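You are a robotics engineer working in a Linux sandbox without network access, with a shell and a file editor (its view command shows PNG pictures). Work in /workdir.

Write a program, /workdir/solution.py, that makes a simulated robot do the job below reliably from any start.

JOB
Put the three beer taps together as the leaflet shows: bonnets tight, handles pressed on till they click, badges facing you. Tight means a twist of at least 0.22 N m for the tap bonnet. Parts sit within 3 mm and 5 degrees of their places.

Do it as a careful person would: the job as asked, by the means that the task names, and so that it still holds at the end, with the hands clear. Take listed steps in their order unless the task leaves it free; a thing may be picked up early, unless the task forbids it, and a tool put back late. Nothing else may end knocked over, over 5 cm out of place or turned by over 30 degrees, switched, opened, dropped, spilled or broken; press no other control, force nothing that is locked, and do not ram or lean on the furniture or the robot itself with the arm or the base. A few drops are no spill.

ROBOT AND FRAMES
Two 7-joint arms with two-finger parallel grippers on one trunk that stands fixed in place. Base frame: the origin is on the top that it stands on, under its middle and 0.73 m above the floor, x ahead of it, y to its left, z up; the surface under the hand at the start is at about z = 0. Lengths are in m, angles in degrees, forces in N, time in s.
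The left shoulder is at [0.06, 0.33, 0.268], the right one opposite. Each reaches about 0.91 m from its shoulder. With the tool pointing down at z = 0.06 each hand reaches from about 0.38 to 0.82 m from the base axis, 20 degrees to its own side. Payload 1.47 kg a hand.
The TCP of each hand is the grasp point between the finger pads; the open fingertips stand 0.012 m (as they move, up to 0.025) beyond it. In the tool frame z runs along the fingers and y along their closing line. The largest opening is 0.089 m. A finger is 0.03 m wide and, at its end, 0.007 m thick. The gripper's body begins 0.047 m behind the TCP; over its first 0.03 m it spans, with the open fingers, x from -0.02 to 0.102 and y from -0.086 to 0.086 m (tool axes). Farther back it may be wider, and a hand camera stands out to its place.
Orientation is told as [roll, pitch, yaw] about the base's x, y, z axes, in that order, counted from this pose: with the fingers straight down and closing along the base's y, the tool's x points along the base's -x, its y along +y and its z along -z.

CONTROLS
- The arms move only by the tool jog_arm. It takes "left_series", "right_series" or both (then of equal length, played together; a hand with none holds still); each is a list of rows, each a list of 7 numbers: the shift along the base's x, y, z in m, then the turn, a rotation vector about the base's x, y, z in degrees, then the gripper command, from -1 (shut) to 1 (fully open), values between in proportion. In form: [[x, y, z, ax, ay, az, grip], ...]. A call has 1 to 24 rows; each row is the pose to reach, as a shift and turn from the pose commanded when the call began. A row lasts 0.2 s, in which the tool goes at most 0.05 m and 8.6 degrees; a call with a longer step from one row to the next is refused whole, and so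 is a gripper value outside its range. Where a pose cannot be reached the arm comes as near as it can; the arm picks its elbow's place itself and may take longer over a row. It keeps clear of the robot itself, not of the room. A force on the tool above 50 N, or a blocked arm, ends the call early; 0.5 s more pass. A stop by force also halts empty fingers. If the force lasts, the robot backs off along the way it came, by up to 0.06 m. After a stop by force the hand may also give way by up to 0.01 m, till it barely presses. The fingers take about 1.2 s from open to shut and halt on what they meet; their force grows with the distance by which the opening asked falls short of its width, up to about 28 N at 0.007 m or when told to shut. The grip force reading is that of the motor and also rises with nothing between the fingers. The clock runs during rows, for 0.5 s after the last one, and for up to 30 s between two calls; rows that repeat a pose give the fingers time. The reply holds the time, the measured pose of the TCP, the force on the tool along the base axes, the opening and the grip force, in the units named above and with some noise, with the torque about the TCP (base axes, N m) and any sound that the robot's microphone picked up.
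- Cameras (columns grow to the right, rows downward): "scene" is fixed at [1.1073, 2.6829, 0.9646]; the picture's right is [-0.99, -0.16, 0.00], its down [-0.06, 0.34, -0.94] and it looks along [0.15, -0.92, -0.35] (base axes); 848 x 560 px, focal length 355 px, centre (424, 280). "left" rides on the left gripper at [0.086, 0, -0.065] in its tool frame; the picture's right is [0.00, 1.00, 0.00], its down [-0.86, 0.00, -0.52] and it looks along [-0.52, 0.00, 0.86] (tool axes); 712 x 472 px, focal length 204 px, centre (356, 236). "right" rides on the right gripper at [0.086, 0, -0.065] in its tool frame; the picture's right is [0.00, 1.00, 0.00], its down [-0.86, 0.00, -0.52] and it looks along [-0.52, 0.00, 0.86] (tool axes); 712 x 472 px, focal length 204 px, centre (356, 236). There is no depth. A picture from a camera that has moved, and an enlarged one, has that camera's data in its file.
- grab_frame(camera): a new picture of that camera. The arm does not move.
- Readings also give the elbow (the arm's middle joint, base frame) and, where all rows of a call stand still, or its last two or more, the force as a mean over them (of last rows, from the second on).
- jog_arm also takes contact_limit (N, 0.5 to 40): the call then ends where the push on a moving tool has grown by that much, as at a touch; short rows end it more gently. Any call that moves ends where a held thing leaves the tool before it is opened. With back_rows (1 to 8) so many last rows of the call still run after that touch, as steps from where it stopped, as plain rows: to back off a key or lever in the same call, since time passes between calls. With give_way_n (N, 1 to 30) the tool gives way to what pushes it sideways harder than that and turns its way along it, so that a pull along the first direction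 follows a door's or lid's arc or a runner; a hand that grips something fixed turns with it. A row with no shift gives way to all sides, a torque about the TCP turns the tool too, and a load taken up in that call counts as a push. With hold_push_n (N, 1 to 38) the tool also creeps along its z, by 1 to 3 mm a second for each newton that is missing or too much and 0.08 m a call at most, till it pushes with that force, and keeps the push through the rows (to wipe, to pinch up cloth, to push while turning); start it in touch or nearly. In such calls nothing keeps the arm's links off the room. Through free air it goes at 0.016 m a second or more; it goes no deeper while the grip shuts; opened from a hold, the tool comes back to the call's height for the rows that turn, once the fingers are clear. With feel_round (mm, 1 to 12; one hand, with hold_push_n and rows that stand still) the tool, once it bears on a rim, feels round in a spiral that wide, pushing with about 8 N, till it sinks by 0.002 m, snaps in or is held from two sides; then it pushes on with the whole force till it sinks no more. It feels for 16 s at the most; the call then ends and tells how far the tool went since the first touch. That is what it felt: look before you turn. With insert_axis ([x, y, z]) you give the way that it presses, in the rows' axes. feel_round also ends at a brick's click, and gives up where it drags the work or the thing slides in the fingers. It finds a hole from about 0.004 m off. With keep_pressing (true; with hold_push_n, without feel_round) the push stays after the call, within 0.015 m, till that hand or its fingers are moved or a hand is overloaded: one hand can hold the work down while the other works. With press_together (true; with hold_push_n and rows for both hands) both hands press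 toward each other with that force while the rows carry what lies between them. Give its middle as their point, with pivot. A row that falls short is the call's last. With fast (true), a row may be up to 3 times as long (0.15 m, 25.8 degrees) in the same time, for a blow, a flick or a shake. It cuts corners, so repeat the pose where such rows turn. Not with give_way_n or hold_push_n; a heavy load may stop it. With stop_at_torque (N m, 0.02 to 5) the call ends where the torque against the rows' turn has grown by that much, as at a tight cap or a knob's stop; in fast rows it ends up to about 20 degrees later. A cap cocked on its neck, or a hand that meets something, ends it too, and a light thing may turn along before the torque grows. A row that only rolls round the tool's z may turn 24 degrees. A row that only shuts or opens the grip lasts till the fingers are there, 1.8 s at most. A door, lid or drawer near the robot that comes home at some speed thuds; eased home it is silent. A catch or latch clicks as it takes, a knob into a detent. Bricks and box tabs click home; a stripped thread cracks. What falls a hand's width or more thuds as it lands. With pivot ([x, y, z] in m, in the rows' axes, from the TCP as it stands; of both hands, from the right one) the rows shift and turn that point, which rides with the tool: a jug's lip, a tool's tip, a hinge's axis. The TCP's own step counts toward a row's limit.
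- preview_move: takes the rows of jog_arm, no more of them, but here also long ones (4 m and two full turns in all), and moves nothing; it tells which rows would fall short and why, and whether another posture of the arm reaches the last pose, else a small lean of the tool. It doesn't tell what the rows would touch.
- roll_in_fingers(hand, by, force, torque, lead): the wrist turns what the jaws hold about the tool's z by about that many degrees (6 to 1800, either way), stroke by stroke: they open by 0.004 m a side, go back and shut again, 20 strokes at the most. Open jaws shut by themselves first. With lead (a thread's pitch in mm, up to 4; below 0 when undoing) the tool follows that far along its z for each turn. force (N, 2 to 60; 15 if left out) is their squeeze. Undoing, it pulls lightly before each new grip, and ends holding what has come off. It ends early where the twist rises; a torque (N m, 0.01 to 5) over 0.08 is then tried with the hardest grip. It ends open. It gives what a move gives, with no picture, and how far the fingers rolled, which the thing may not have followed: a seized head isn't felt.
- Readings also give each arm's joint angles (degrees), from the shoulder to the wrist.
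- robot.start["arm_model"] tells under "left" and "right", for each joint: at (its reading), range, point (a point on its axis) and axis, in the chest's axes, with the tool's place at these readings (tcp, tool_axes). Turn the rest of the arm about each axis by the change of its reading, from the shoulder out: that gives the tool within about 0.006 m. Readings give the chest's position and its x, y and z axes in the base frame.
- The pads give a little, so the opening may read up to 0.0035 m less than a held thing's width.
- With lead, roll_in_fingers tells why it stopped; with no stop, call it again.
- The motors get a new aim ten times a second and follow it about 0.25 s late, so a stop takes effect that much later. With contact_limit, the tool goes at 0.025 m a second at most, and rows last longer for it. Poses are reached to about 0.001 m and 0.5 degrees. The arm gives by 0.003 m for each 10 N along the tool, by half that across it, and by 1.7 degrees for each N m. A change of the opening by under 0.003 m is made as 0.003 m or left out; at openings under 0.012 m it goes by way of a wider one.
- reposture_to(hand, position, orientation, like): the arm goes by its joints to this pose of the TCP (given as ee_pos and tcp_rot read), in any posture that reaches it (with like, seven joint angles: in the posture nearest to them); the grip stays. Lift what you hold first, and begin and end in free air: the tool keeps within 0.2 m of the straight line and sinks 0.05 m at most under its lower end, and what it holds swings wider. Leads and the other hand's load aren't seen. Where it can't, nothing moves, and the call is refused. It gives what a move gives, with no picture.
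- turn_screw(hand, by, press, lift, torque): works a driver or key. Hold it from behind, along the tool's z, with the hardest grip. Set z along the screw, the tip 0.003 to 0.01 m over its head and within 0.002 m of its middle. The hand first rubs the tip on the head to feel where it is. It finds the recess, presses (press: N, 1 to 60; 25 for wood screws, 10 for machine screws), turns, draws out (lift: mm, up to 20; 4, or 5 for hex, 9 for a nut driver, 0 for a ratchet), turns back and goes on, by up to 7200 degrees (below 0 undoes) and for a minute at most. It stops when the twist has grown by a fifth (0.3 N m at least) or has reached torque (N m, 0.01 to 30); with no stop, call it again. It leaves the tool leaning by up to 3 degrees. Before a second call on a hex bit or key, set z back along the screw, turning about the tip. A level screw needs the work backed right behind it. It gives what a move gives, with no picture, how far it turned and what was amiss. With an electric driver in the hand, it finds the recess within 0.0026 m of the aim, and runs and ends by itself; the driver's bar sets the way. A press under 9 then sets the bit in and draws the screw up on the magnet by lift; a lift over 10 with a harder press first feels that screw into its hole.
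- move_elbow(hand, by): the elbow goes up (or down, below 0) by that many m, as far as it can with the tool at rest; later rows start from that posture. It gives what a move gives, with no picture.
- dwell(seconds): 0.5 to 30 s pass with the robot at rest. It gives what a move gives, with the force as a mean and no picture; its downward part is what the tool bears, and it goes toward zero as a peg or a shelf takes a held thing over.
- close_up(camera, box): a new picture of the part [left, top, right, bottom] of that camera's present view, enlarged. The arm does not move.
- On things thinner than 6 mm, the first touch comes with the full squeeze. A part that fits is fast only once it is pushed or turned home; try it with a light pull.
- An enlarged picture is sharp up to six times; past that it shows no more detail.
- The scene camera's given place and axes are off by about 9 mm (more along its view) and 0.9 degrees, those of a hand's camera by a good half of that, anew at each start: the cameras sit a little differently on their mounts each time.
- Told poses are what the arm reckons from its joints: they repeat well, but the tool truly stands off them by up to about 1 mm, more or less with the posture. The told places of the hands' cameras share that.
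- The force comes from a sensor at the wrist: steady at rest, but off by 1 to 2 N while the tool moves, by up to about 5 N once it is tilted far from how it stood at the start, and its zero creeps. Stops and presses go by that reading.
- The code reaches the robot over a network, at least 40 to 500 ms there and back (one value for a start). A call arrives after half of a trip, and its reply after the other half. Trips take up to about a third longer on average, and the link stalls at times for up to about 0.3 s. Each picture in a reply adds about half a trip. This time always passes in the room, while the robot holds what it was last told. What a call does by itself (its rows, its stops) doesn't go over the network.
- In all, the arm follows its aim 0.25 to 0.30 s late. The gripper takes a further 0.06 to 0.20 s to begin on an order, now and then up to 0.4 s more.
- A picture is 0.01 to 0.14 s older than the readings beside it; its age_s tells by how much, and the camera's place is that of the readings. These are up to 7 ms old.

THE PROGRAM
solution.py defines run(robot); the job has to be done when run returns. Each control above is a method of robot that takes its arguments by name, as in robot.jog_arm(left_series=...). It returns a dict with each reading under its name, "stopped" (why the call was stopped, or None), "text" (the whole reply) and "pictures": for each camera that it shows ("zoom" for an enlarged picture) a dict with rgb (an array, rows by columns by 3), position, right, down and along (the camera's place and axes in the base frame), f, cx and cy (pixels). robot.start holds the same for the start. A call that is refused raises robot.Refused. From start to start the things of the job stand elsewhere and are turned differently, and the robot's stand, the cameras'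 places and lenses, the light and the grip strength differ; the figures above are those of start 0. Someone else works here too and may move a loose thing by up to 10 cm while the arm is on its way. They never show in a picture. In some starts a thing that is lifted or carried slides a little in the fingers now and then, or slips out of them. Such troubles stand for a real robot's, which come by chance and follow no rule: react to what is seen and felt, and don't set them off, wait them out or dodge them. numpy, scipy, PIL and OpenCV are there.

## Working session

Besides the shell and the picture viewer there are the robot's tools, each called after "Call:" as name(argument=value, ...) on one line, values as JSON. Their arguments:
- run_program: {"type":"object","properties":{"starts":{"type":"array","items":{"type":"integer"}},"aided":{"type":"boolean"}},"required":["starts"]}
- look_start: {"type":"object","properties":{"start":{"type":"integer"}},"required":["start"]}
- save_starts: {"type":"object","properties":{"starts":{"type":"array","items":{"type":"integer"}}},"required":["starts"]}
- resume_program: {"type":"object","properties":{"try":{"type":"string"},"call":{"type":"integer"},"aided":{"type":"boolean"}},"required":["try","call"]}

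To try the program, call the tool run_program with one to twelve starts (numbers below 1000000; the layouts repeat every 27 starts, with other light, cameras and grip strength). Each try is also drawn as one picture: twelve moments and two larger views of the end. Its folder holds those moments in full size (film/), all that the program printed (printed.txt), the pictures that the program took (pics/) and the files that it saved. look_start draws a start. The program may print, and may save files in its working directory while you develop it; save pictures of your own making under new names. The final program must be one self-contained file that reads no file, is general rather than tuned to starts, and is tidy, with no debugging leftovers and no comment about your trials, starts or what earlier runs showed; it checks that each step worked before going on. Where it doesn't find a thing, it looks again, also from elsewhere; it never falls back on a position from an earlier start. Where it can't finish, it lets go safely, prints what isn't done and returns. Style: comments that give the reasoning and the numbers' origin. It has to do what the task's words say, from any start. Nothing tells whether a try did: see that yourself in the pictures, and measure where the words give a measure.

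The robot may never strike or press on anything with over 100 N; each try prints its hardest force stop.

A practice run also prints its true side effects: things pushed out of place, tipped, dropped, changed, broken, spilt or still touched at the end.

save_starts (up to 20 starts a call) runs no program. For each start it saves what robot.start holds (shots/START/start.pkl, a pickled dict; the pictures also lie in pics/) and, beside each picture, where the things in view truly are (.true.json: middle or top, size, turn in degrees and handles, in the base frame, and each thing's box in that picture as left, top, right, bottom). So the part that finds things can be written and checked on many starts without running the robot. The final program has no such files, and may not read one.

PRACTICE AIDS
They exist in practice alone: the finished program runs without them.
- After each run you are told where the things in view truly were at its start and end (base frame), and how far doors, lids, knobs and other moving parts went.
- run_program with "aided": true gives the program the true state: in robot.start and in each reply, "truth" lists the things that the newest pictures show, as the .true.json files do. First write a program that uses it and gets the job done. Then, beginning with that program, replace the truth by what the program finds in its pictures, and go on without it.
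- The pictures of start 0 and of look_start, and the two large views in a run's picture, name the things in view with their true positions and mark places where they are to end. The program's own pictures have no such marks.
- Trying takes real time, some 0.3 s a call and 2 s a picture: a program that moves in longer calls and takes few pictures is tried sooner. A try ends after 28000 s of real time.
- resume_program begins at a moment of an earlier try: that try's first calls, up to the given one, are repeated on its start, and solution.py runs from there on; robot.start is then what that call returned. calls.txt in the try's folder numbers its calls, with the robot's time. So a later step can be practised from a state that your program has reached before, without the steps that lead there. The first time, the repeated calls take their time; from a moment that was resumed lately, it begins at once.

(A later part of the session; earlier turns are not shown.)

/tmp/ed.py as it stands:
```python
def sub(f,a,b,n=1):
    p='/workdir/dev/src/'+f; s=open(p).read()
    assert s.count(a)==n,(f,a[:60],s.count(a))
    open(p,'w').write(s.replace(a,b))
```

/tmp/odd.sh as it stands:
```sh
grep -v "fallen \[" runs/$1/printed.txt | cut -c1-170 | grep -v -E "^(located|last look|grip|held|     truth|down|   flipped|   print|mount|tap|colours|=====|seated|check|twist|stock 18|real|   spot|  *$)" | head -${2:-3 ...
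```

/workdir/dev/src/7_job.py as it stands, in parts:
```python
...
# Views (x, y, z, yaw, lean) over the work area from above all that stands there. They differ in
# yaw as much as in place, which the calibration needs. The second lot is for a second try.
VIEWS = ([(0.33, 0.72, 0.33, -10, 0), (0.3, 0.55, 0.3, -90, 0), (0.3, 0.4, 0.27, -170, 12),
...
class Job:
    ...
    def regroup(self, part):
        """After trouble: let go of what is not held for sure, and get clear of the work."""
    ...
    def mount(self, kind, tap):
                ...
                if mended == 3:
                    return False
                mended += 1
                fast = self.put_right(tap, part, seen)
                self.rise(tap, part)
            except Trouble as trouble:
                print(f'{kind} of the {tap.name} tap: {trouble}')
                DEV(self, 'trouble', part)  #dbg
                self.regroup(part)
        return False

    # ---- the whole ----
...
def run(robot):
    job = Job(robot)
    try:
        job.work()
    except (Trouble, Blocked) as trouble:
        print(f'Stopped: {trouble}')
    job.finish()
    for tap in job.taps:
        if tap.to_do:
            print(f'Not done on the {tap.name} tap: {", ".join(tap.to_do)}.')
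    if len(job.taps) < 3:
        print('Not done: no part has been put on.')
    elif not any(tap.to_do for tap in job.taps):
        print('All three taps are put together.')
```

Call:
run_program(starts=[81,83,86,90,91,92,94,96,99,100])

```text
start 81: the program ran to its end; ended at 1238 s after 874 calls; force stops 0; side effects: none; picture: runs/035_start81/film.png
truly, at the start (base frame, m): tap piston middle [0.196, 0.294, 0.047], turned 73.0 degrees; red seal middle [0.258, 0.275, 0.013], turned 73.0 degrees; brass collar middle [0.304, 0.822, 0.014], turned 92.0 degrees; teal badge middle [0.411, 0.732, 0.048], turned 84.0 degrees; tap piston middle [0.212, 0.346, 0.047], turned 73.0 degrees; red seal middle [0.274, 0.328, 0.013], turned 73.0 degrees; brass collar middle [0.303, 0.877, 0.014], turned 92.0 degrees; orange badge middle [0.392, 0.553, 0.048], turned 84.0 degrees; tap piston middle [0.227, 0.399, 0.047], turned 73.0 degrees; red seal middle [0.29, 0.38, 0.013], turned 73.0 degrees; brass collar middle [0.301, 0.932, 0.014], turned 92.0 degrees; purple badge middle [0.401, 0.642, 0.048], turned 84.0 degrees; tap bonnet middle [0.316, 0.252, 0.019], turned 73.0 degrees; teal tap handle middle [0.237, 0.875, 0.049], turned 92.0 degrees; tap bonnet middle [0.333, 0.31, 0.019], turned 73.0 degrees; orange tap handle middle [0.235, 0.93, 0.049], turned 92.0 degrees
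truly, at the end (base frame, m): tap piston middle [0.261, 0.73, 0.114], turned 103.0 degrees; red seal middle [0.261, 0.73, 0.11], turned 104.0 degrees; brass collar middle [0.261, 0.73, 0.124], turned 59.0 degrees; teal badge middle [0.19, 0.55, 0.14], turned 90.0 degrees; tap piston middle [0.26, 0.64, 0.113], turned 82.0 degrees; red seal middle [0.261, 0.64, 0.11], turned 88.0 degrees; brass collar middle [0.261, 0.641, 0.124], turned 72.0 degrees; orange badge middle [0.19, 0.641, 0.14], turned 90.0 degrees; tap piston middle [0.26, 0.551, 0.113], turned 67.0 degrees; red seal middle [0.26, 0.55, 0.11], turned 77.0 degrees; brass collar middle [0.261, 0.551, 0.124], turned 53.0 degrees; purple badge middle [0.19, 0.731, 0.14], turned 90.0 degrees; tap bonnet middle [0.26, 0.73, 0.107], turned 108.0 degrees; teal tap handle middle [0.26, 0.551, 0.172], turned 35.0 degrees; tap bonnet middle [0.26, 0.64, 0.108], turned 125.0 degrees; orange tap handle middle [0.26, 0.641, 0.172], turned 33.0 degrees
.1   0.02 -0.88] [-0.2 -0.2  4. ] 3
check badge [ 0.49 -0.18  0.15] tilt 0.1 0.70
   print 60 51.0
===== badge middle 1124.6
located badge orange [390.46 552.41   7.74] moved [-0.42 -0.19 -0.88] tilt 0 0.70
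   print 60 63.0
last look badge [ 0.17 -0.13  0.  ] 0.70
grip badge yaw -96 lean 0 0.0081 0.008 28.2 [-0.1 -0.5  0.2] [-34.0, -0.4, 0.1, 142.3, -0.1, 38.2, 49.9]
down badge depth 2.4 of 16.4 [ 0.  -0.2  0.2]
seated at [ 0.41 -1.04 -0.15] [-0.8 -1.6  6.9] 3
check badge [0.35 0.56 0.2 ] tilt 0.2 0.76
   print 60 57.0
===== badge right 1182.7
located badge purple [400.24 641.93   7.73] moved [-0.3  -0.17 -0.93] tilt 0 0.70
   print 60 53.0
last look badge [ 0.13 -0.15  0.  ] 0.68
grip badge yaw -96 lean 0 0.0081 0.008 28.1 [ 0.  -0.4  0.4] [-42.6, 10.2, 0.2, 128.8, -0.5, 41.4, 41.7]
down badge depth 16.1 of 16.1 [ 0.2 -0.1  0.2]
seated at [ 0.33  0.45 -0.1 ] [-0.6 -2.4  5.8] 3
check badge [0.3  0.41 0.52] tilt 0.2 0.72
   print 60 61.0
All three taps are put together.
real time 1959

start 83: the program ran to its end; ended at 1343 s after 844 calls; force stops 0; side effects: none; picture: runs/035_start83/film.png
truly, at the start (base frame, m): tap piston middle [0.211, 0.348, 0.047], turned 70.0 degrees; red seal middle [0.273, 0.326, 0.013], turned 70.0 degrees; brass collar middle [0.336, 0.854, 0.014], turned 98.0 degrees; teal badge middle [0.426, 0.74, 0.048], turned 88.0 degrees; tap piston middle [0.23, 0.4, 0.047], turned 70.0 degrees; red seal middle [0.291, 0.378, 0.013], turned 70.0 degrees; brass collar middle [0.328, 0.908, 0.014], turned 98.0 degrees; orange badge middle [0.42, 0.56, 0.048], turned 88.0 degrees; tap piston middle [0.248, 0.451, 0.047], turned 70.0 degrees; red seal middle [0.31, 0.429, 0.013], turned 70.0 degrees; brass collar middle [0.32, 0.963, 0.014], turned 98.0 degrees; purple badge middle [0.423, 0.65, 0.048], turned 88.0 degrees; tap bonnet middle [0.329, 0.3, 0.019], turned 70.0 degrees; teal tap handle middle [0.263,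 0.899, 0.049], turned 98.0 degrees; tap bonnet middle [0.35, 0.357, 0.019], turned 70.0 degrees; orange tap handle middle [0.255, 0.953, 0.049], turned 98.0 degrees
truly, at the end (base frame, m): tap piston middle [0.261, 0.73, 0.114], turned 77.0 degrees; red seal middle [0.261, 0.73, 0.11], turned 87.0 degrees; brass collar middle [0.261, 0.73, 0.124], turned 67.0 degrees; teal badge middle [0.191, 0.55, 0.14], turned 90.0 degrees; tap piston middle [0.26, 0.64, 0.114], turned 48.0 degrees; red seal middle [0.26, 0.64, 0.11], turned 73.0 degrees; brass collar middle [0.261, 0.64, 0.124], turned 63.0 degrees; orange badge middle [0.19, 0.641, 0.14], turned 90.0 degrees; tap piston middle [0.261, 0.55, 0.114], turned 52.0 degrees; red seal middle [0.261, 0.55, 0.11], turned 64.0 degrees; brass collar middle [0.261, 0.55, 0.124], turned 45.0 degrees; purple badge middle [0.19, 0.731, 0.14], turned 90.0 degrees; tap bonnet middle [0.26, 0.73, 0.107], turned 97.0 degrees; teal tap handle middle [0.262, 0.55, 0.172], turned 43.0 degrees; tap bonnet middle [0.26, 0.64, 0.108], turned 57.0 degrees; orange tap handle middle [0.26, 0.64, 0.172], turned 41.0 degrees
eated at [0.27 0.31 0.51] [-1.  -2.1  7.2] 3
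check badge [ 0.4  -0.11 -0.24] tilt 0.1 0.57
   print 60 36.0
===== badge middle 1228.3
located badge orange [419.98 559.38   9.68] moved [-0.12 -0.16 -0.75] tilt 0 0.61
   print 60 57.5
last look badge [0.18 0.14 0.  ] 0.74
grip badge yaw -92 lean 0 0.0079 0.008 27.7 [ 0.9 -0.2  0.4] [-33.5, 4.2, 1.0, 136.4, -0.3, 39.4, 55.5]
down badge depth 16.2 of 16.3 [-0.2 -0.2  0.8]
seated at [0.39 0.17 0.11] [-0.7 -1.7  6.2] 3
check badge [0.73 0.2  0.23] tilt 0.3 0.63
   print 60 50.0
===== badge right 1284.9
located badge purple [422.96 649.31   9.52] moved [ 0.03 -0.1  -0.67] tilt 0 0.60
   print 60 64.5
last look badge [ 0.23 -0.01  0.  ] 0.71
grip badge yaw -92 lean 0 0.0079 0.008 27.7 [ 0.6 -0.1  0.1] [-42.4, 13.4, 1.0, 124.1, -0.1, 42.6, 46.7]
down badge depth 15.8 of 16.3 [0.  0.1 0.7]
seated at [0.23 0.35 0.53] [-0.8 -2.6  6.1] 3
check badge [ 0.47 -0.04  0.01] tilt 0.2 0.69
   print 60 51.5
All three taps are put together.
real time 2096

start 86: the program ran to its end; ended at 1267 s after 890 calls; force stops 0; side effects: none; picture: runs/035_start86/film.png
truly, at the start (base frame, m): tap piston middle [0.17, 0.344, 0.047], turned 63.0 degrees; red seal middle [0.228, 0.315, 0.013], turned 63.0 degrees; brass collar middle [0.358, 0.867, 0.014], turned 100.0 degrees; teal badge middle [0.356, 0.753, 0.048], turned 90.0 degrees; tap piston middle [0.194, 0.393, 0.047], turned 63.0 degrees; red seal middle [0.252, 0.364, 0.013], turned 63.0 degrees; brass collar middle [0.349, 0.921, 0.014], turned 100.0 degrees; orange badge middle [0.355, 0.573, 0.048], turned 90.0 degrees; tap piston middle [0.219, 0.442, 0.047], turned 63.0 degrees; red seal middle [0.277, 0.413, 0.013], turned 63.0 degrees; purple badge middle [0.356, 0.663, 0.048], turned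 90.0 degrees; tap bonnet middle [0.281, 0.282, 0.019], turned 63.0 degrees; teal tap handle middle [0.284, 0.91, 0.049], turned 100.0 degrees; tap bonnet middle [0.308, 0.336, 0.019], turned 63.0 degrees; orange tap handle middle [0.274, 0.964, 0.049], turned 100.0 degrees; tap bonnet middle [0.335, 0.39, 0.019], turned 63.0 degrees
truly, at the end (base frame, m): tap piston middle [0.26, 0.731, 0.114], turned 71.0 degrees; red seal middle [0.26, 0.731, 0.11], turned 84.0 degrees; brass collar middle [0.26, 0.731, 0.124], turned 70.0 degrees; teal badge middle [0.19, 0.55, 0.14], turned 90.0 degrees; tap piston middle [0.26, 0.64, 0.114], turned 53.0 degrees; red seal middle [0.26, 0.641, 0.11], turned 68.0 degrees; brass collar middle [0.26, 0.641, 0.124], turned 67.0 degrees; orange badge middle [0.19, 0.641, 0.14], turned 90.0 degrees; tap piston middle [0.26, 0.551, 0.114], turned 43.0 degrees; red seal middle [0.26, 0.551, 0.11], turned 56.0 degrees; brass collar middle [0.26, 0.551, 0.124], turned 47.0 degrees; purple badge middle [0.19, 0.73, 0.14], turned 90.0 degrees; tap bonnet middle [0.26, 0.73, 0.107], turned 93.0 degrees; teal tap handle middle [0.26, 0.552, 0.172], turned 31.0 degrees; tap bonnet middle [0.26, 0.64, 0.108], turned 51.0 degrees; orange tap handle middle [0.26, 0.641, 0.172], turned 44.0 degrees
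t [-0.05  0.3   0.17] [ 0.8 -2.   6.8] 3
check badge [-0.29 -0.02  0.26] tilt 0.2 0.72
   print 60 71.5
===== badge middle 1149.3
located badge orange [354.57 573.79   8.73] moved [-0.47 -0.21 -0.18] tilt 0 0.65
   print 60 77.5
last look badge [ 0.46 -0.08  0.  ] 0.71
grip badge yaw -90 lean 0 0.0079 0.008 28.0 [ 0.1 -0.3  0.3] [-40.0, -3.2, 0.1, 145.3, 0.5, 38.2, 49.8]
down badge depth 1.0 of 16.1 [ 0.1 -0.8  0.1]
seated at [ 1.03 -0.1   0.58] [-1.9 -1.5  6.7] 3
check badge [0.22 0.52 0.77] tilt 0.0 0.62
   print 60 74.0
===== badge right 1205.7
located badge purple [354.5  663.29   8.39] moved [-0.92 -0.77 -0.71] tilt 0 0.69
   print 60 76.5
last look badge [0.25 0.02 0.  ] 0.71
grip badge yaw -90 lean 0 0.0079 0.008 27.9 [ 0.1 -0.3  0. ] [-47.9, 6.9, -0.6, 133.1, 0.0, 39.6, 41.3]
down badge depth 16.1 of 16.2 [0.  0.  1.2]
seated at [-0.16  0.32  0.17] [-0.5 -1.7  6.4] 3
check badge [-0.28 -0.12  0.15] tilt 0.2 0.64
   print 60 76.0
All three taps are put together.
real time 1999

start 90: the program ran to its end; ended at 1575 s after 891 calls; force stops 0; side effects: none; picture: runs/035_start90/film.png
truly, at the start (base frame, m): tap piston middle [0.187, 0.347, 0.047], turned 62.0 degrees; red seal middle [0.245, 0.317, 0.013], turned 62.0 degrees; brass collar middle [0.282, 0.848, 0.014], turned 72.0 degrees; teal badge middle [0.398, 0.762, 0.048], turned 90.0 degrees; tap piston middle [0.212, 0.396, 0.047], turned 62.0 degrees; red seal middle [0.27, 0.366, 0.013], turned 62.0 degrees; brass collar middle [0.299, 0.9, 0.014], turned 72.0 degrees; orange badge middle [0.399, 0.582, 0.048], turned 90.0 degrees; tap piston middle [0.238, 0.445, 0.047], turned 62.0 degrees; red seal middle [0.295, 0.415, 0.013], turned 62.0 degrees; brass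 collar middle [0.316, 0.952, 0.014], turned 72.0 degrees; purple badge middle [0.399, 0.672, 0.048], turned 90.0 degrees; tap bonnet middle [0.297, 0.284, 0.019], turned 62.0 degrees; teal tap handle middle [0.236, 0.921, 0.049], turned 72.0 degrees; tap bonnet middle [0.325, 0.337, 0.019], turned 62.0 degrees; orange tap handle middle [0.254, 0.973, 0.049], turned 72.0 degrees
truly, at the end (base frame, m): tap piston middle [0.259, 0.73, 0.114], turned 70.0 degrees; red seal middle [0.259, 0.73, 0.11], turned 82.0 degrees; brass collar middle [0.26, 0.73, 0.124], turned 74.0 degrees; teal badge middle [0.19, 0.551, 0.14], turned 90.0 degrees; tap piston middle [0.26, 0.64, 0.114], turned 53.0 degrees; red seal middle [0.26, 0.64, 0.11], turned 72.0 degrees; brass collar middle [0.26, 0.64, 0.124], turned 71.0 degrees; orange badge middle [0.19, 0.641, 0.14], turned 90.0 degrees; tap piston middle [0.26, 0.55, 0.114], turned 45.0 degrees; red seal middle [0.261, 0.55, 0.11], turned 57.0 degrees; brass collar middle [0.261, 0.55, 0.124], turned 49.0 degrees; purple badge middle [0.19, 0.731, 0.14], turned 90.0 degrees; tap bonnet middle [0.26, 0.73, 0.107], turned 90.0 degrees; teal tap handle middle [0.261, 0.55, 0.172], turned 13.0 degrees; tap bonnet middle [0.26, 0.64, 0.108], turned 51.0 degrees; orange tap handle middle [0.261, 0.64, 0.172], turned 13.0 degrees
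eated at [0.26 0.24 0.77] [-0.9 -1.4  6.8] 3
check badge [0.29 0.25 0.43] tilt 0.1 0.64
   print 60 43.0
===== badge middle 1431.3
located badge orange [399.96 581.13   9.23] moved [ 0.18 -0.18 -0.76] tilt 0 0.73
   print 60 50.0
last look badge [-0.12 -0.06  0.  ] 0.72
grip badge yaw -90 lean 0 0.0082 0.008 27.8 [ 0.1 -0.5 -0.3] [-27.4, 3.6, -9.0, 137.3, 0.7, 39.2, 52.9]
down badge depth 16.8 of 16.5 [-0.1 -0.2  0.2]
seated at [ 0.09 -0.55 -0.86] [-0.8 -2.5  5.2] 3
check badge [0.74 0.5  0.53] tilt 0.3 0.67
   print 60 52.0
===== badge right 1502.6
located badge purple [399.45 670.71   9.21] moved [ 0.12 -0.43 -0.86] tilt 0 0.59
   print 60 44.0
last look badge [0.23 0.17 0.  ] 0.71
grip badge yaw -90 lean 0 0.0082 0.008 27.4 [-0.2 -0.5  0. ] [-35.8, 13.3, -9.5, 124.5, 3.1, 42.6, 42.9]
down badge depth 16.0 of 16.5 [ 0.3 -0.4  1.5]
seated at [0.1  0.39 0.6 ] [-0.5 -2.5  6.8] 3
check badge [0.66 0.45 0.47] tilt 0.3 0.78
   print 60 49.0
All three taps are put together.
real time 2361

start 91: the program ran to its end; ended at 1197 s after 886 calls; force stops 0; side effects: none; picture: runs/035_start91/film.png
truly, at the start (base frame, m): tap piston middle [0.279, 0.3, 0.047], turned 86.0 degrees; red seal middle [0.344, 0.295, 0.013], turned 86.0 degrees; brass collar middle [0.261, 0.852, 0.014], turned 73.0 degrees; teal badge middle [0.355, 0.675, 0.048], turned 102.0 degrees; tap piston middle [0.283, 0.355, 0.047], turned 86.0 degrees; red seal middle [0.348, 0.35, 0.013], turned 86.0 degrees; brass collar middle [0.277, 0.904, 0.014], turned 73.0 degrees; orange badge middle [0.392, 0.499, 0.048], turned 102.0 degrees; tap piston middle [0.287, 0.409, 0.047], turned 86.0 degrees; red seal middle [0.352, 0.405, 0.013], turned 86.0 degrees; brass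 collar middle [0.293, 0.957, 0.014], turned 73.0 degrees; purple badge middle [0.373, 0.587, 0.048], turned 102.0 degrees; tap bonnet middle [0.405, 0.285, 0.019], turned 86.0 degrees; teal tap handle middle [0.214, 0.924, 0.049], turned 73.0 degrees; tap bonnet middle [0.41, 0.345, 0.019], turned 86.0 degrees; orange tap handle middle [0.23, 0.976, 0.049], turned 73.0 degrees
truly, at the end (base frame, m): tap piston middle [0.26, 0.731, 0.114], turned 109.0 degrees; red seal middle [0.261, 0.731, 0.11], turned 106.0 degrees; brass collar middle [0.261, 0.731, 0.124], turned 66.0 degrees; teal badge middle [0.19, 0.55, 0.14], turned 90.0 degrees; tap piston middle [0.26, 0.641, 0.113], turned 95.0 degrees; red seal middle [0.26, 0.64, 0.11], turned 97.0 degrees; brass collar middle [0.261, 0.64, 0.124], turned 65.0 degrees; orange badge middle [0.19, 0.64, 0.14], turned 90.0 degrees; tap piston middle [0.26, 0.55, 0.114], turned 81.0 degrees; red seal middle [0.261, 0.551, 0.11], turned 87.0 degrees; brass collar middle [0.261, 0.551, 0.124], turned 47.0 degrees; purple badge middle [0.19, 0.73, 0.14], turned 91.0 degrees; teal tap handle middle [0.261, 0.551, 0.172], turned 13.0 degrees; tap bonnet middle [0.26, 0.64, 0.108], turned 134.0 degrees; orange tap handle middle [0.26, 0.641, 0.172], turned 12.0 degrees; tap bonnet middle [0.26, 0.55, 0.108], turned 137.0 degrees
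2.5]
seated at [-0.06  0.03  0.84] [-0.6 -2.2  7.1] 3
check badge [ 0.2  -0.39  0.67] tilt 0.1 0.56
   print 60 45.0
===== badge middle 1091.9
located badge orange [391.2  498.77   7.88] moved [-0.22  0.29 -0.32] tilt 0 0.62
   print 60 60.0
last look badge [0.17 0.12 0.  ] 0.56
grip badge yaw -78 lean 0 0.0081 0.008 27.7 [0.  0.2 0.2] [-33.9, -5.3, 7.0, 147.9, 1.0, 37.2, 74.4]
down badge depth 16.1 of 16.8 [-0.1  0.1  0.7]
seated at [ 0.22 -0.25  0.56] [-0.8 -1.6  6.7] 3
check badge [0.41 0.03 0.32] tilt 0.3 0.62
   print 60 65.0
===== badge right 1141.9
located badge purple [372.73 587.23   8.01] moved [-0.17  0.38 -0.28] tilt 0 0.65
   print 60 50.0
last look badge [0.1  0.08 0.  ] 0.72
grip badge yaw -78 lean 0 0.0081 0.008 27.4 [0.3 0.  0.4] [-35.7, 1.0, -3.6, 140.5, -0.3, 38.8, 62.8]
down badge depth 16.0 of 16.4 [0.  1.2 0.1]
seated at [0.73 0.93 0.14] [-0.7 -1.3  5.6] 3
check badge [0.55 0.01 1.42] tilt 0.1 0.60
   print 60 67.5
All three taps are put together.
real time 1931

start 92: the program ran to its end; ended at 1247 s after 862 calls; force stops 0; side effects: none; picture: runs/035_start92/film.png
truly, at the start (base frame, m): tap piston middle [0.263, 0.28, 0.047], turned 109.0 degrees; red seal middle [0.325, 0.302, 0.013], turned 109.0 degrees; brass collar middle [0.325, 0.824, 0.014], turned 90.0 degrees; teal badge middle [0.396, 0.729, 0.048], turned 81.0 degrees; tap piston middle [0.245, 0.332, 0.047], turned 109.0 degrees; red seal middle [0.307, 0.354, 0.013], turned 109.0 degrees; brass collar middle [0.325, 0.879, 0.014], turned 90.0 degrees; orange badge middle [0.369, 0.551, 0.048], turned 81.0 degrees; tap piston middle [0.228, 0.385, 0.047], turned 109.0 degrees; red seal middle [0.289, 0.406, 0.013], turned 109.0 degrees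; brass collar middle [0.325, 0.934, 0.014], turned 90.0 degrees; purple badge middle [0.382, 0.64, 0.048], turned 81.0 degrees; tap bonnet middle [0.385, 0.316, 0.019], turned 109.0 degrees; teal tap handle middle [0.259, 0.879, 0.049], turned 90.0 degrees; tap bonnet middle [0.366, 0.374, 0.019], turned 109.0 degrees; orange tap handle middle [0.259, 0.934, 0.049], turned 90.0 degrees
truly, at the end (base frame, m): tap piston middle [0.26, 0.55, 0.114], turned 138.0 degrees; red seal middle [0.26, 0.55, 0.11], turned 131.0 degrees; brass collar middle [0.261, 0.731, 0.124], turned 75.0 degrees; teal badge middle [0.19, 0.55, 0.14], turned 91.0 degrees; tap piston middle [0.26, 0.64, 0.114], turned 123.0 degrees; red seal middle [0.26, 0.64, 0.11], turned 118.0 degrees; brass collar middle [0.26, 0.64, 0.124], turned 72.0 degrees; orange badge middle [0.19, 0.64, 0.14], turned 91.0 degrees; tap piston middle [0.261, 0.731, 0.114], turned 106.0 degrees; red seal middle [0.261, 0.731, 0.11], turned 105.0 degrees; brass collar middle [0.26, 0.55, 0.124], turned 53.0 degrees; purple badge middle [0.19, 0.73, 0.14], turned 90.0 degrees; tap bonnet middle [0.26, 0.55, 0.108], turned 145.0 degrees; teal tap handle middle [0.26, 0.55, 0.172], turned 35.0 degrees; tap bonnet middle [0.26, 0.64, 0.108], turned 140.0 degrees; orange tap handle middle [0.26, 0.64, 0.172], turned 33.0 degrees
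]
seated at [0.03 0.15 0.02] [-0.4 -2.   6.7] 3
check badge [0.06 0.12 1.  ] tilt 0.2 0.64
   print 60 62.5
===== badge middle 1135.6
located badge orange [370.17 552.09   7.5 ] moved [ 0.46 -0.2   0.15] tilt 0 0.59
   print 60 77.0
last look badge [ 0.03 -0.12  0.  ] 0.59
grip badge yaw -99 lean 0 0.008 0.008 28.3 [ 0.   1.  -0.8] [-37.4, -3.2, 1.7, 145.6, 0.6, 37.7, 44.9]
down badge depth 15.8 of 16.5 [0.4 0.  2.5]
seated at [0.17 0.57 0.63] [-0.9 -2.4  9.6] 3
check badge [0.5  0.43 0.34] tilt 0.4 0.57
   print 60 79.0
===== badge right 1189.6
located badge purple [383.36 640.91   7.04] moved [ 0.3  -0.48 -0.01] tilt 0 0.64
   print 60 75.5
last look badge [ 0.02 -0.2   0.  ] 0.67
grip badge yaw -99 lean 0 0.008 0.008 27.3 [ 0.1  0.7 -0.6] [-45.3, 7.9, 1.5, 132.0, -0.6, 39.9, 37.5]
down badge depth 16.5 of 16.4 [ 0.2 -0.3  0.8]
seated at [ 0.2  -0.01 -0.11] [-0.4 -1.6  5.8] 3
check badge [0.29 0.62 0.45] tilt 0.4 0.57
   print 60 80.0
All three taps are put together.
real time 1995

start 94: the program ran to its end; ended at 1332 s after 866 calls; force stops 0; side effects: none; picture: runs/035_start94/film.png
truly, at the start (base frame, m): tap piston middle [0.222, 0.276, 0.047], turned 92.0 degrees; red seal middle [0.287, 0.278, 0.013], turned 92.0 degrees; teal badge middle [0.404, 0.683, 0.048], turned 69.0 degrees; tap piston middle [0.22, 0.331, 0.047], turned 92.0 degrees; red seal middle [0.285, 0.333, 0.013], turned 92.0 degrees; brass collar middle [0.336, 0.894, 0.014], turned 102.0 degrees; orange badge middle [0.341, 0.515, 0.048], turned 69.0 degrees; tap piston middle [0.218, 0.386, 0.047], turned 92.0 degrees; red seal middle [0.283, 0.388, 0.013], turned 92.0 degrees; brass collar middle [0.325, 0.948, 0.014], turned 102.0 degrees; purple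 badge middle [0.373, 0.599, 0.048], turned 69.0 degrees; tap bonnet middle [0.349, 0.274, 0.019], turned 92.0 degrees; teal tap handle middle [0.272, 0.881, 0.049], turned 102.0 degrees; tap bonnet middle [0.347, 0.335, 0.019], turned 92.0 degrees; orange tap handle middle [0.261, 0.934, 0.049], turned 102.0 degrees; tap bonnet middle [0.345, 0.395, 0.019], turned 92.0 degrees
truly, at the end (base frame, m): tap piston middle [0.26, 0.55, 0.114], turned 126.0 degrees; red seal middle [0.26, 0.551, 0.11], turned 119.0 degrees; brass collar middle [0.261, 0.731, 0.124], turned 72.0 degrees; teal badge middle [0.191, 0.55, 0.14], turned 90.0 degrees; tap piston middle [0.26, 0.73, 0.114], turned 106.0 degrees; red seal middle [0.261, 0.731, 0.11], turned 105.0 degrees; brass collar middle [0.261, 0.64, 0.124], turned 68.0 degrees; orange badge middle [0.19, 0.64, 0.14], turned 90.0 degrees; tap piston middle [0.261, 0.64, 0.114], turned 87.0 degrees; red seal middle [0.261, 0.64, 0.11], turned 92.0 degrees; brass collar middle [0.261, 0.551, 0.124], turned 49.0 degrees; purple badge middle [0.19, 0.73, 0.14], turned 90.0 degrees; tap bonnet middle [0.26, 0.55, 0.108], turned 123.0 degrees; teal tap handle middle [0.26, 0.551, 0.172], turned 32.0 degrees; tap bonnet middle [0.26, 0.73, 0.107], turned 103.0 degrees; orange tap handle middle [0.261, 0.64, 0.172], turned 45.0 degrees
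at [ 0.33 -0.13  0.17] [-1.  -2.4  6.6] 3
check badge [ 0.13 -0.17  0.26] tilt 0.1 0.85
   print 60 39.0
===== badge middle 1209.1
located badge orange [341.11 514.46   8.21] moved [ 0.2   0.16 -0.2 ] tilt 0 0.75
   print 60 50.0
last look badge [-0.08 -0.07  0.  ] 0.73
grip badge yaw -111 lean 0 0.0079 0.008 28.2 [0.5 0.3 0.2] [-44.1, -12.1, 11.3, 154.7, 3.7, 37.0, 33.9]
down badge depth 16.4 of 16.6 [0.1 0.3 0.4]
seated at [0.23 0.05 0.27] [-0.7 -2.   6.5] 3
check badge [ 0.03 -0.2  -0.11] tilt 0.2 0.81
   print 60 51.0
===== badge right 1267.8
located badge purple [372.65 598.6    8.04] moved [ 0.17  0.   -0.41] tilt 0 0.74
   print 60 50.0
last look badge [ 0.04 -0.09  0.  ] 0.70
grip badge yaw -110 lean 0 0.0079 0.008 27.8 [0.4 0.1 0.1] [-35.7, 1.7, -5.1, 139.6, 0.3, 38.4, 28.3]
down badge depth 15.5 of 16.4 [-0.3 -0.3  2.1]
seated at [0.42 0.02 0.81] [-1.2 -2.5  8.4] 3
check badge [ 0.02 -0.06  0.27] tilt 0.2 0.80
   print 60 50.5
All three taps are put together.
real time 2082

start 96: the program ran to its end; ended at 1681 s after 1014 calls; force stops 0; side effects: none; picture: runs/035_start96/film.png
truly, at the start (base frame, m): tap piston middle [0.171, 0.327, 0.047], turned 87.0 degrees; red seal middle [0.236, 0.323, 0.013], turned 87.0 degrees; brass collar middle [0.277, 0.859, 0.014], turned 100.0 degrees; teal badge middle [0.373, 0.805, 0.048], turned 94.0 degrees; tap piston middle [0.174, 0.382, 0.047], turned 87.0 degrees; red seal middle [0.239, 0.378, 0.013], turned 87.0 degrees; brass collar middle [0.267, 0.913, 0.014], turned 100.0 degrees; orange badge middle [0.387, 0.625, 0.048], turned 94.0 degrees; tap piston middle [0.177, 0.437, 0.047], turned 87.0 degrees; red seal middle [0.242, 0.433, 0.013], turned 87.0 degrees;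 brass collar middle [0.257, 0.967, 0.014], turned 100.0 degrees; purple badge middle [0.38, 0.715, 0.048], turned 94.0 degrees; tap bonnet middle [0.297, 0.315, 0.019], turned 87.0 degrees; teal tap handle middle [0.202, 0.901, 0.049], turned 100.0 degrees; tap bonnet middle [0.301, 0.375, 0.019], turned 87.0 degrees; orange tap handle middle [0.192, 0.955, 0.049], turned 100.0 degrees
truly, at the end (base frame, m): brass collar middle [0.26, 0.73, 0.124], turned 63.0 degrees; teal badge middle [0.19, 0.55, 0.14], turned 90.0 degrees; brass collar middle [0.26, 0.64, 0.124], turned 75.0 degrees; orange badge middle [0.191, 0.64, 0.14], turned 90.0 degrees; purple badge middle [0.19, 0.729, 0.14], turned 90.0 degrees; tap bonnet middle [0.26, 0.73, 0.108], turned 97.0 degrees; teal tap handle middle [0.262, 0.551, 0.172], turned 40.0 degrees; tap bonnet middle [0.26, 0.64, 0.108], turned 140.0 degrees; orange tap handle middle [0.26, 0.64, 0.172], turned 37.0 degrees; purple tap handle middle [0.261, 0.73, 0.172], turned 42.0 degrees; leaflet middle [0.025, 0.665, 0.133], turned 91.0 degrees; badge rest middle [0.38, 0.715, 0.01], turned 94.0 degrees; handle board middle [0.235, 0.907, 0.009], turned 101.0 degrees; teal t-shirt middle [0.295, -0.132, 0.026], its own corners (two of the hem, then the upper outer ends) [[0.35, -0.109, 0.006], [0.325, -0.156, 0.002], [0.286, -0.098, 0.001], [0.297, -0.278, 0.007]], the middle of its top edge [0.256, -0.17, 0.002], 21% lying open; regatta trophy middle [-0.15, 0.842, 0.429], turned 90.0 degrees
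0 0.06 [-36.62  -4.22  25.81] to [372.84 894.2   57.23] -252.5728567465751
last look badge [ 0.31 -0.05  0.  ] 0.64
grip badge yaw -173 lean -55 0.0591 0.06 27.8 [-0.1 -0.6 -0.6] [-101.1, 51.8, 32.1, 96.8, 56.8, 34.3, -124.3]
set down 4.565981416512037 [ 0.2 -0.1  0.7] [-34.6, 39.2, -25.0, 104.1, -36.1, 22.6, -92.8]
   fallen [('2.79', '0.61', 0, 139), ('2.72', '0.59', 0, 139), ('2.69', '0.58', 0, 141), ('2.67', '0.58', 0, 141)]
identify badge [366.38 916.79  40.38] [366.61 916.76  40.63] tilt 1 head 139 support 0.61 colour 0.84 3
located badge purple [366.15 916.93   0.86] moved [-0.76  0.42 -0.27] tilt 0 0.59
   print 60 2.0
   print 60 45.0
last look badge [ 0.53 -1.17  0.  ] 0.76
grip badge yaw -163 lean 0 0.0081 0.008 28.4 [-0.4 -0.6  0.3] [-73.2, 47.8, 16.5, 72.3, -13.8, 61.8, -38.2]
down badge depth 15.9 of 16.5 [0.2 3.  0.1]
seated at [0.49 1.1  0.36] [-0.5 -0.5  5.5] 3
check badge [0.23 0.19 0.15] tilt 0.1 0.54
   print 60 69.0
All three taps are put together.
real time 2541

start 99: the program ran to its end; ended at 2119 s after 1388 calls; force stops 0; side effects: none; picture: runs/035_start99/film.png
truly, at the start (base frame, m): tap piston middle [0.177, 0.317, 0.047], turned 73.0 degrees; red seal middle [0.239, 0.298, 0.013], turned 73.0 degrees; teal badge middle [0.385, 0.705, 0.048], turned 89.0 degrees; tap piston middle [0.193, 0.369, 0.047], turned 73.0 degrees; red seal middle [0.255, 0.35, 0.013], turned 73.0 degrees; brass collar middle [0.367, 0.88, 0.014], turned 94.0 degrees; orange badge middle [0.381, 0.525, 0.048], turned 89.0 degrees; tap piston middle [0.21, 0.422, 0.047], turned 73.0 degrees; red seal middle [0.272, 0.403, 0.013], turned 73.0 degrees; brass collar middle [0.363, 0.935, 0.014], turned 94.0 degrees; purple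 badge middle [0.383, 0.615, 0.048], turned 89.0 degrees; tap bonnet middle [0.297, 0.274, 0.019], turned 73.0 degrees; teal tap handle middle [0.301, 0.876, 0.049], turned 94.0 degrees; tap bonnet middle [0.315, 0.332, 0.019], turned 73.0 degrees; orange tap handle middle [0.297, 0.931, 0.049], turned 94.0 degrees; tap bonnet middle [0.333, 0.39, 0.019], turned 73.0 degrees
truly, at the end (base frame, m): teal badge middle [0.19, 0.551, 0.14], turned 90.0 degrees; orange badge middle [0.191, 0.64, 0.14], turned 90.0 degrees; purple badge middle [0.19, 0.73, 0.14], turned 90.0 degrees; teal tap handle middle [0.261, 0.551, 0.172], turned 43.0 degrees; tap bonnet middle [0.26, 0.64, 0.108], turned 48.0 degrees; orange tap handle middle [0.261, 0.64, 0.172], turned 110.0 degrees; purple tap handle middle [0.26, 0.73, 0.172], turned 45.0 degrees; leaflet middle [0.06, 0.682, 0.133], turned 90.0 degrees; teal t-shirt middle [0.295, -0.132, 0.026], its own corners (two of the hem, then the upper outer ends) [[0.35, -0.109, 0.006], [0.325, -0.156, 0.002], [0.286, -0.098, 0.001], [0.297, -0.278, 0.007]], the middle of its top edge [0.256, -0.17, 0.002], 21% lying open; regatta trophy middle [-0.15, 0.842, 0.429], turned 90.0 degrees; handle board middle [0.334, 0.878, 0.009], turned 93.0 degrees; badge rest middle [0.383, 0.615, 0.01], turned 89.0 degrees; folded teal t-shirt middle [0.305, -0.467, 0.031], turned 91.0 degrees
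an 35 -> -55 0 0.06 [22.45 12.74 36.86] to [420.54 747.86  48.92] -84.0059070508915
last look badge [ 0.21 -0.28  0.  ] 0.80
grip badge yaw -150 lean 35 0.0588 0.06 27.3 [-0.2 -1.1  0.3] [-14.7, 28.4, -4.1, 114.4, 8.5, 71.9, 5.7]
set down 3.6784085552604497 [ 0.1 -0.3  0.5] [-7.8, 31.8, -31.7, 123.2, -89.2, 31.7, 145.1]
   fallen [('3.09', '0.62', 0, 44), ('3.09', '0.62', 0, 43), ('3.09', '0.62', 0, 44), ('3.08', '0.62', 0, 44)]
identify badge [418.28 772.55  39.54] [418.66 773.36  40.79] tilt 0 head 44 support 0.62 colour 0.76 4
located badge purple [418.44 773.57   1.47] moved [-0.04  0.38  0.18] tilt 0 0.58
   print 60 1.0
   print 60 52.5
last look badge [ 0.08 -1.1   0.  ] 0.68
grip badge yaw -174 lean 0 0.008 0.008 27.9 [-0.4 -0.4  0.6] [-51.8, 28.3, 0.9, 103.2, -0.8, 48.4, -44.6]
down badge depth 15.6 of 16.6 [0.1 0.4 1.2]
seated at [0.34 0.5  1.01] [-0.7 -2.5  8.2] 3
check badge [ 0.52 -0.2   1.37] tilt 0.0 0.71
   print 60 67.5
All three taps are put together.
real time 3111

start 100: the program ran to its end; ended at 1308 s after 892 calls; force stops 0; side effects: none; picture: runs/035_start100/film.png
truly, at the start (base frame, m): tap piston middle [0.213, 0.31, 0.047], turned 87.0 degrees; red seal middle [0.278, 0.306, 0.013], turned 87.0 degrees; brass collar middle [0.333, 0.825, 0.014], turned 86.0 degrees; teal badge middle [0.373, 0.718, 0.048], turned 97.0 degrees; tap piston middle [0.216, 0.364, 0.047], turned 87.0 degrees; red seal middle [0.281, 0.361, 0.013], turned 87.0 degrees; brass collar middle [0.336, 0.88, 0.014], turned 86.0 degrees; orange badge middle [0.396, 0.539, 0.048], turned 97.0 degrees; tap piston middle [0.219, 0.419, 0.047], turned 87.0 degrees; red seal middle [0.284, 0.416, 0.013], turned 87.0 degrees; brass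 collar middle [0.34, 0.935, 0.014], turned 86.0 degrees; purple badge middle [0.384, 0.629, 0.048], turned 97.0 degrees; tap bonnet middle [0.339, 0.297, 0.019], turned 87.0 degrees; teal tap handle middle [0.271, 0.885, 0.049], turned 86.0 degrees; tap bonnet middle [0.343, 0.357, 0.019], turned 87.0 degrees; orange tap handle middle [0.274, 0.939, 0.049], turned 86.0 degrees
truly, at the end (base frame, m): teal badge middle [0.19, 0.551, 0.14], turned 90.0 degrees; orange badge middle [0.19, 0.64, 0.14], turned 90.0 degrees; purple badge middle [0.191, 0.73, 0.14], turned 90.0 degrees; tap bonnet middle [0.26, 0.64, 0.107], turned 106.0 degrees; teal tap handle middle [0.26, 0.551, 0.172], turned 32.0 degrees; tap bonnet middle [0.26, 0.55, 0.107], turned 143.0 degrees; orange tap handle middle [0.261, 0.641, 0.172], turned 31.0 degrees; tap bonnet middle [0.26, 0.73, 0.107], turned 78.0 degrees; purple tap handle middle [0.26, 0.73, 0.172], turned 33.0 degrees; leaflet middle [0.039, 0.629, 0.133], turned 94.0 degrees; handle board middle [0.303, 0.882, 0.009], turned 86.0 degrees; regatta trophy middle [-0.15, 0.842, 0.429], turned 90.0 degrees; teal t-shirt middle [0.295, -0.132, 0.026], its own corners (two of the hem, then the upper outer ends) [[0.35, -0.109, 0.006], [0.325, -0.156, 0.002], [0.286, -0.098, 0.001], [0.297, -0.278, 0.007]], the middle of its top edge [0.256, -0.17, 0.002], 21% lying open; badge rest middle [0.384, 0.629, 0.01], turned 97.0 degrees
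dge [-0.31  0.65  0.6 ] tilt 0.0 0.67
   print 60 56.0
===== badge middle 1169.9
located badge orange [395.04 539.19   7.32] moved [-0.12  2.05 -0.15] tilt 0 0.77
   print 60 56.0
last look badge [-0.11 -0.1   0.  ] 0.73
grip badge yaw -83 lean 0 0.0079 0.008 27.6 [-0.8  0.2  0. ] [-28.4, -0.7, -3.7, 142.7, 0.0, 38.5, 64.8]
down badge depth -0.0 of 16.3 [0.1 0.4 0.7]
FELT [ -1.17  -1.77 -16.36] [4.2 0.9 7.3] True
seated at [ 0.43 -1.67  0.06] [-0.8  0.8  4.2] 3
check badge [-0.25  0.09  0.2 ] tilt 0.1 0.79
   print 60 58.0
===== badge right 1250.2
located badge purple [383.61 628.64   7.78] moved [-0.17  0.27 -0.39] tilt 0 0.75
   print 60 48.0
last look badge [0.03 0.11 0.  ] 0.71
grip badge yaw -83 lean 0 0.0079 0.008 28.2 [-0.7 -0.3  0.4] [-33.3, 6.6, -9.3, 133.8, 1.2, 39.7, 53.8]
down badge depth 15.5 of 16.3 [-0.4 -0.2  0.7]
seated at [ 0.47  0.03 -0.81] [-0.5 -4.   9.8] 3
check badge [0.48 0.86 0.74] tilt 0.0 0.78
   print 60 58.5
All three taps are put together.
real time 2085
```

```bash
cd /workdir; for s in 81 83 86 90 91 92 94 96 99 100; do echo "## $s"; bash /tmp/odd.sh 035_start$s 22 | cut -c1-150; done
```

```text
## 81
All three taps are put together.
## 83
FELT [ 4.31  1.88 -9.54] [-2.4 -1.7  8.2] True
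All three taps are put together.
## 86
All three taps are put together.
## 90
All three taps are put together.
## 91
All three taps are put together.
## 92
All three taps are put together.
## 94
All three taps are put together.
## 96
FELT [-0.94  2.32 -4.59] [ 0.2 -1.   6.7] True
badge of the right tap: the part left the fingers
     at [273.4 782.6 198.2] 0.0 call 864
identify badge [288. 792.  14.] [285.34 793.2   10.85] tilt 97 head 143 support 0.76 colour 0.32 4
turn over badge tilt 97 yaw -87 lean 30 -> 20 1 0.06 [ 0.  0. 45.] to [359.34 912.96  26.69] -42.572856746575084
set down 5.911478176381862 [-0.1 -0.3  0.9] [-65.9, 57.0, -5.1, 64.1, 24.6, 68.4, 57.2]
identify badge [364.43 917.11   5.16] [365.61 916.4    4.5 ] tilt 90 head -173 support 0.76 colour 0.49 3
turn over badge tilt 90 yaw -173 lean -55 -> 35 0 0.06 [-36.62  -4.22  25.81] to [372.84 894.2   57.23] -252.5728567465751
set down 4.565981416512037 [ 0.2 -0.1  0.7] [-34.6, 39.2, -25.0, 104.1, -36.1, 22.6, -92.8]
identify badge [366.38 916.79  40.38] [366.61 916.76  40.63] tilt 1 head 139 support 0.61 colour 0.84 3
All three taps are put together.
## 99
FELT [ 0.37  0.41 -8.91] [ 1.3 -0.3  8.4] True
bonnet of the left tap: the part left the fingers
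     at [288.8 447.1 146.4] 0.0 call 292
identify bonnet [330. 468.  14.] [339.85 467.49  11.25] tilt 179 head -174 support 0.68 colour 1.00 4
turn over bonnet tilt 179 yaw -264 lean 30 -> -55 1 0.03478 [  2.53 -22.36  38.97] to [414.8  339.26  36.48] -100.52786993571556
bonnet of the left tap: the bonnet is no longer where it was
     at [344.1 427.6  70.9] 0.0468 call 341
identify bonnet [339.85 467.49  11.25] [351.87 494.7   28.89] tilt 75 head 179 support 0.35 colour 1.00 3
identify bonnet [416. 418.  14.] [421.97 423.29  11.33] tilt 179 head 180 support 0.67 colour 1.00 4
turn over badge tilt 0 yaw -92 lean 0 -> 0 0 0.008 [ 0.  0. 45.] to [214.   842.    84.77] -151.74030175438483
set down 5.827744249483402 [-0.2  0.2  0.6] [-63.3, 22.9, -10.7, 112.0, 5.5, 45.6, -48.8]
identify badge [213.46 842.65  41.4 ] [214.28 842.66  40.75] tilt 0 head -136 support 0.65 colour 0.92 4
turn over bonnet tilt 179 yaw -170 lean 35 -> -55 1 0.03478 [25.44  4.34 36.86] to [429.63 447.55  27.41] -54.47904098516307
set down 4.1865620069179705 [-0.1 -0.4  1.3] [-3.4, 33.4, 8.2, 116.8, -44.0, 78.9, 159.3]
identify bonnet [417.89 463.9   17.96] [412.9  460.08  18.18] tilt 91 head 126 support 0.67 colour 1.00 4
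turn over badge tilt 0 yaw -91 lean 0 -> 0 0 0.008 [ 0.  0. 45.] to [210.   906.    84.77] -149.59657552549416
set down 5.327744249483402 [-0.2 -0.4  1.1] [-72.1, 32.8, -3.9, 95.9, 2.8, 51.3, -46.6]
identify badge [210.33 905.52  40.81] [192.84 935.39   5.31] tilt 90 head 120 support 0.74 colour 0.43 3
turn over bonnet tilt 91 yaw -54 lean 35 -> -54 0 0.03478 [-15.04  20.98  36.86] to [423.75 293.58  27.95] -292.95077342639297
set down 2.952734248778441 [ 0.4 -0.1  1.6] [-7.1, 30.0, -10.1, 122.5, 44.3, 76.5, -161.0]
identify bonnet [418.35 280.07   9.97] [417.93 278.87  11.58] tilt 0 head -9 support 0.83 colour 1.00 4
handle of the middle tap: the part left the fingers
## 100
bonnet of the left tap: the bonnet is no longer where it was
     at [345.9 417.8  71.3] 0.0497 call 287
stock 12 [('bon', 341, 357, 7, 0), ('bon', 315, 411, 7, 0), ('bon', 338, 297, 8, 0), ('bad', 395, 537, 7, 0)]
FELT [ -1.17  -1.77 -16.36] [4.2 0.9 7.3] True
All three taps are put together.
```

```bash
cd /workdir && for s in 81 83 86 90 91 92 94 96 99 100; do echo -n "$s twist: "; grep "^twist" runs/035_start$s/printed.txt | awk '{printf "%s/%d ", $2, $3+$4}'; echo -n " clicks: "; grep "^seated" runs/035_start$s/printed.txt | tail -1 | awk '{print $NF}'; done; ls runs/035_start81 | head
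```

```text
81 twist: 0.45/1077 0.30/1100 0.37/1079  clicks: 3
83 twist: 0.31/1082 0.31/1084 0.36/1081  clicks: 3
86 twist: 0.34/1099 0.31/1085 0.39/1090  clicks: 3
90 twist: 0.46/1083 0.42/1085 0.34/1097  clicks: 3
91 twist: 0.39/1090 0.37/1115 0.37/1095  clicks: 3
92 twist: 0.38/1078 0.31/1087 0.36/1104  clicks: 3
94 twist: 0.37/1109 0.32/1085 0.40/1079  clicks: 3
96 twist: 0.39/1092 0.30/1088 0.36/1099  clicks: 3
99 twist: 0.43/1090 0.33/1089 0.33/1082  clicks: 3
100 twist: 0.31/1078 0.38/1099 0.39/1095  clicks: 3
calls.txt
film
film.png
log.pkl
pics
printed.txt
solution.py
views.pkl
```

```bash
cd /workdir && cat > /tmp/e37.py <<'EOF'
exec(open('/tmp/ed.py').read())
sub('7_job.py','''                self.regroup(part)
        return False
''','''                # Should the part slip just now, the next round notices it again.
                with contextlib.suppress(Trouble):
                    self.regroup(part)
        return False
''')
sub('7_job.py','''The second lot is for a second try.''','''The second lot is taken only if the first
# does not show the font.''')
sub('7_job.py','''    except (Trouble, Blocked) as trouble:
        print(f'Stopped: {trouble}')
''','''    except Exception as trouble:  # whatever stops the work, the hand must still let go safely
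        __import__('traceback').print_exc(file=__import__('sys').stdout)  #dbg
        print(f'Stopped: {trouble}')
''')
EOF
python3 /tmp/e37.py && sed -n 12,20p dev/src/7_job.py && python3 dev/build.py final && awk 'length>100{print FILENAME": "FNR": "length": "$0}' solution.py; python3 /tmp/unused.py; grep -n -i -E "dbg|DEV\(|pickle|open\(|truth|trial|earlier|\bstart [0-9]|\bruns?\b" solution.py; tail -22 solution.py
```

```text
PATCHES = [(x, y) for x in (0.4, 0.28) for y in (0.6, 0.87, 0.33)]

# Views (x, y, z, yaw, lean) over the work area from above all that stands there. They differ in
# yaw as much as in place, which the calibration needs. The second lot is taken only if the first
# does not show the font.
VIEWS = ([(0.33, 0.72, 0.33, -10, 0), (0.3, 0.55, 0.3, -90, 0), (0.3, 0.4, 0.27, -170, 12),
          (0.4, 0.35, 0.3, -180, 0), (0.4, 0.6, 0.3, -180, 15), (0.27, 0.64, 0.3, -180, -10),
          (0.4, 0.8, 0.3, -180, 0), (0.27, 0.88, 0.27, -180, 0), (0.3, 0.8, 0.3, -240, 0)],
         [(0.3, 0.75, 0.28, -150, 0), (0.3, 0.62, 0.28, -210, 0), (0.33, 0.5, 0.28, -150, 0)])
2325 lines
unused def run
attrs never read set()
undefined set()
618:        # Its two rims are so alike that the one is taken for the other from a start 4 mm off.
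1418:    """The axis about which a part is round; that of a badge runs through its faces."""
2312:def run(robot):
        with contextlib.suppress(Trouble, Blocked):
            if self.space.held:
                # There is no way back, so it is let go on whatever is right under it.
                self.let_go(0.0)
            hand.grip(min(max(hand.opening, hand.width + PLAY), FULL_OPENING))
            hand.go(hand.stance.shifted(max(0.32 - hand.pose.place[2], 0) * UP))


def run(robot):
    job = Job(robot)
    try:
        job.work()
    except Exception as trouble:  # whatever stops the work, the hand must still let go safely
        print(f'Stopped: {trouble}')
    job.finish()
    for tap in job.taps:
        if tap.to_do:
            print(f'Not done on the {tap.name} tap: {", ".join(tap.to_do)}.')
    if len(job.taps) < 3:
        print('Not done: no part has been put on.')
    elif not any(tap.to_do for tap in job.taps):
        print('All three taps are put together.')
```

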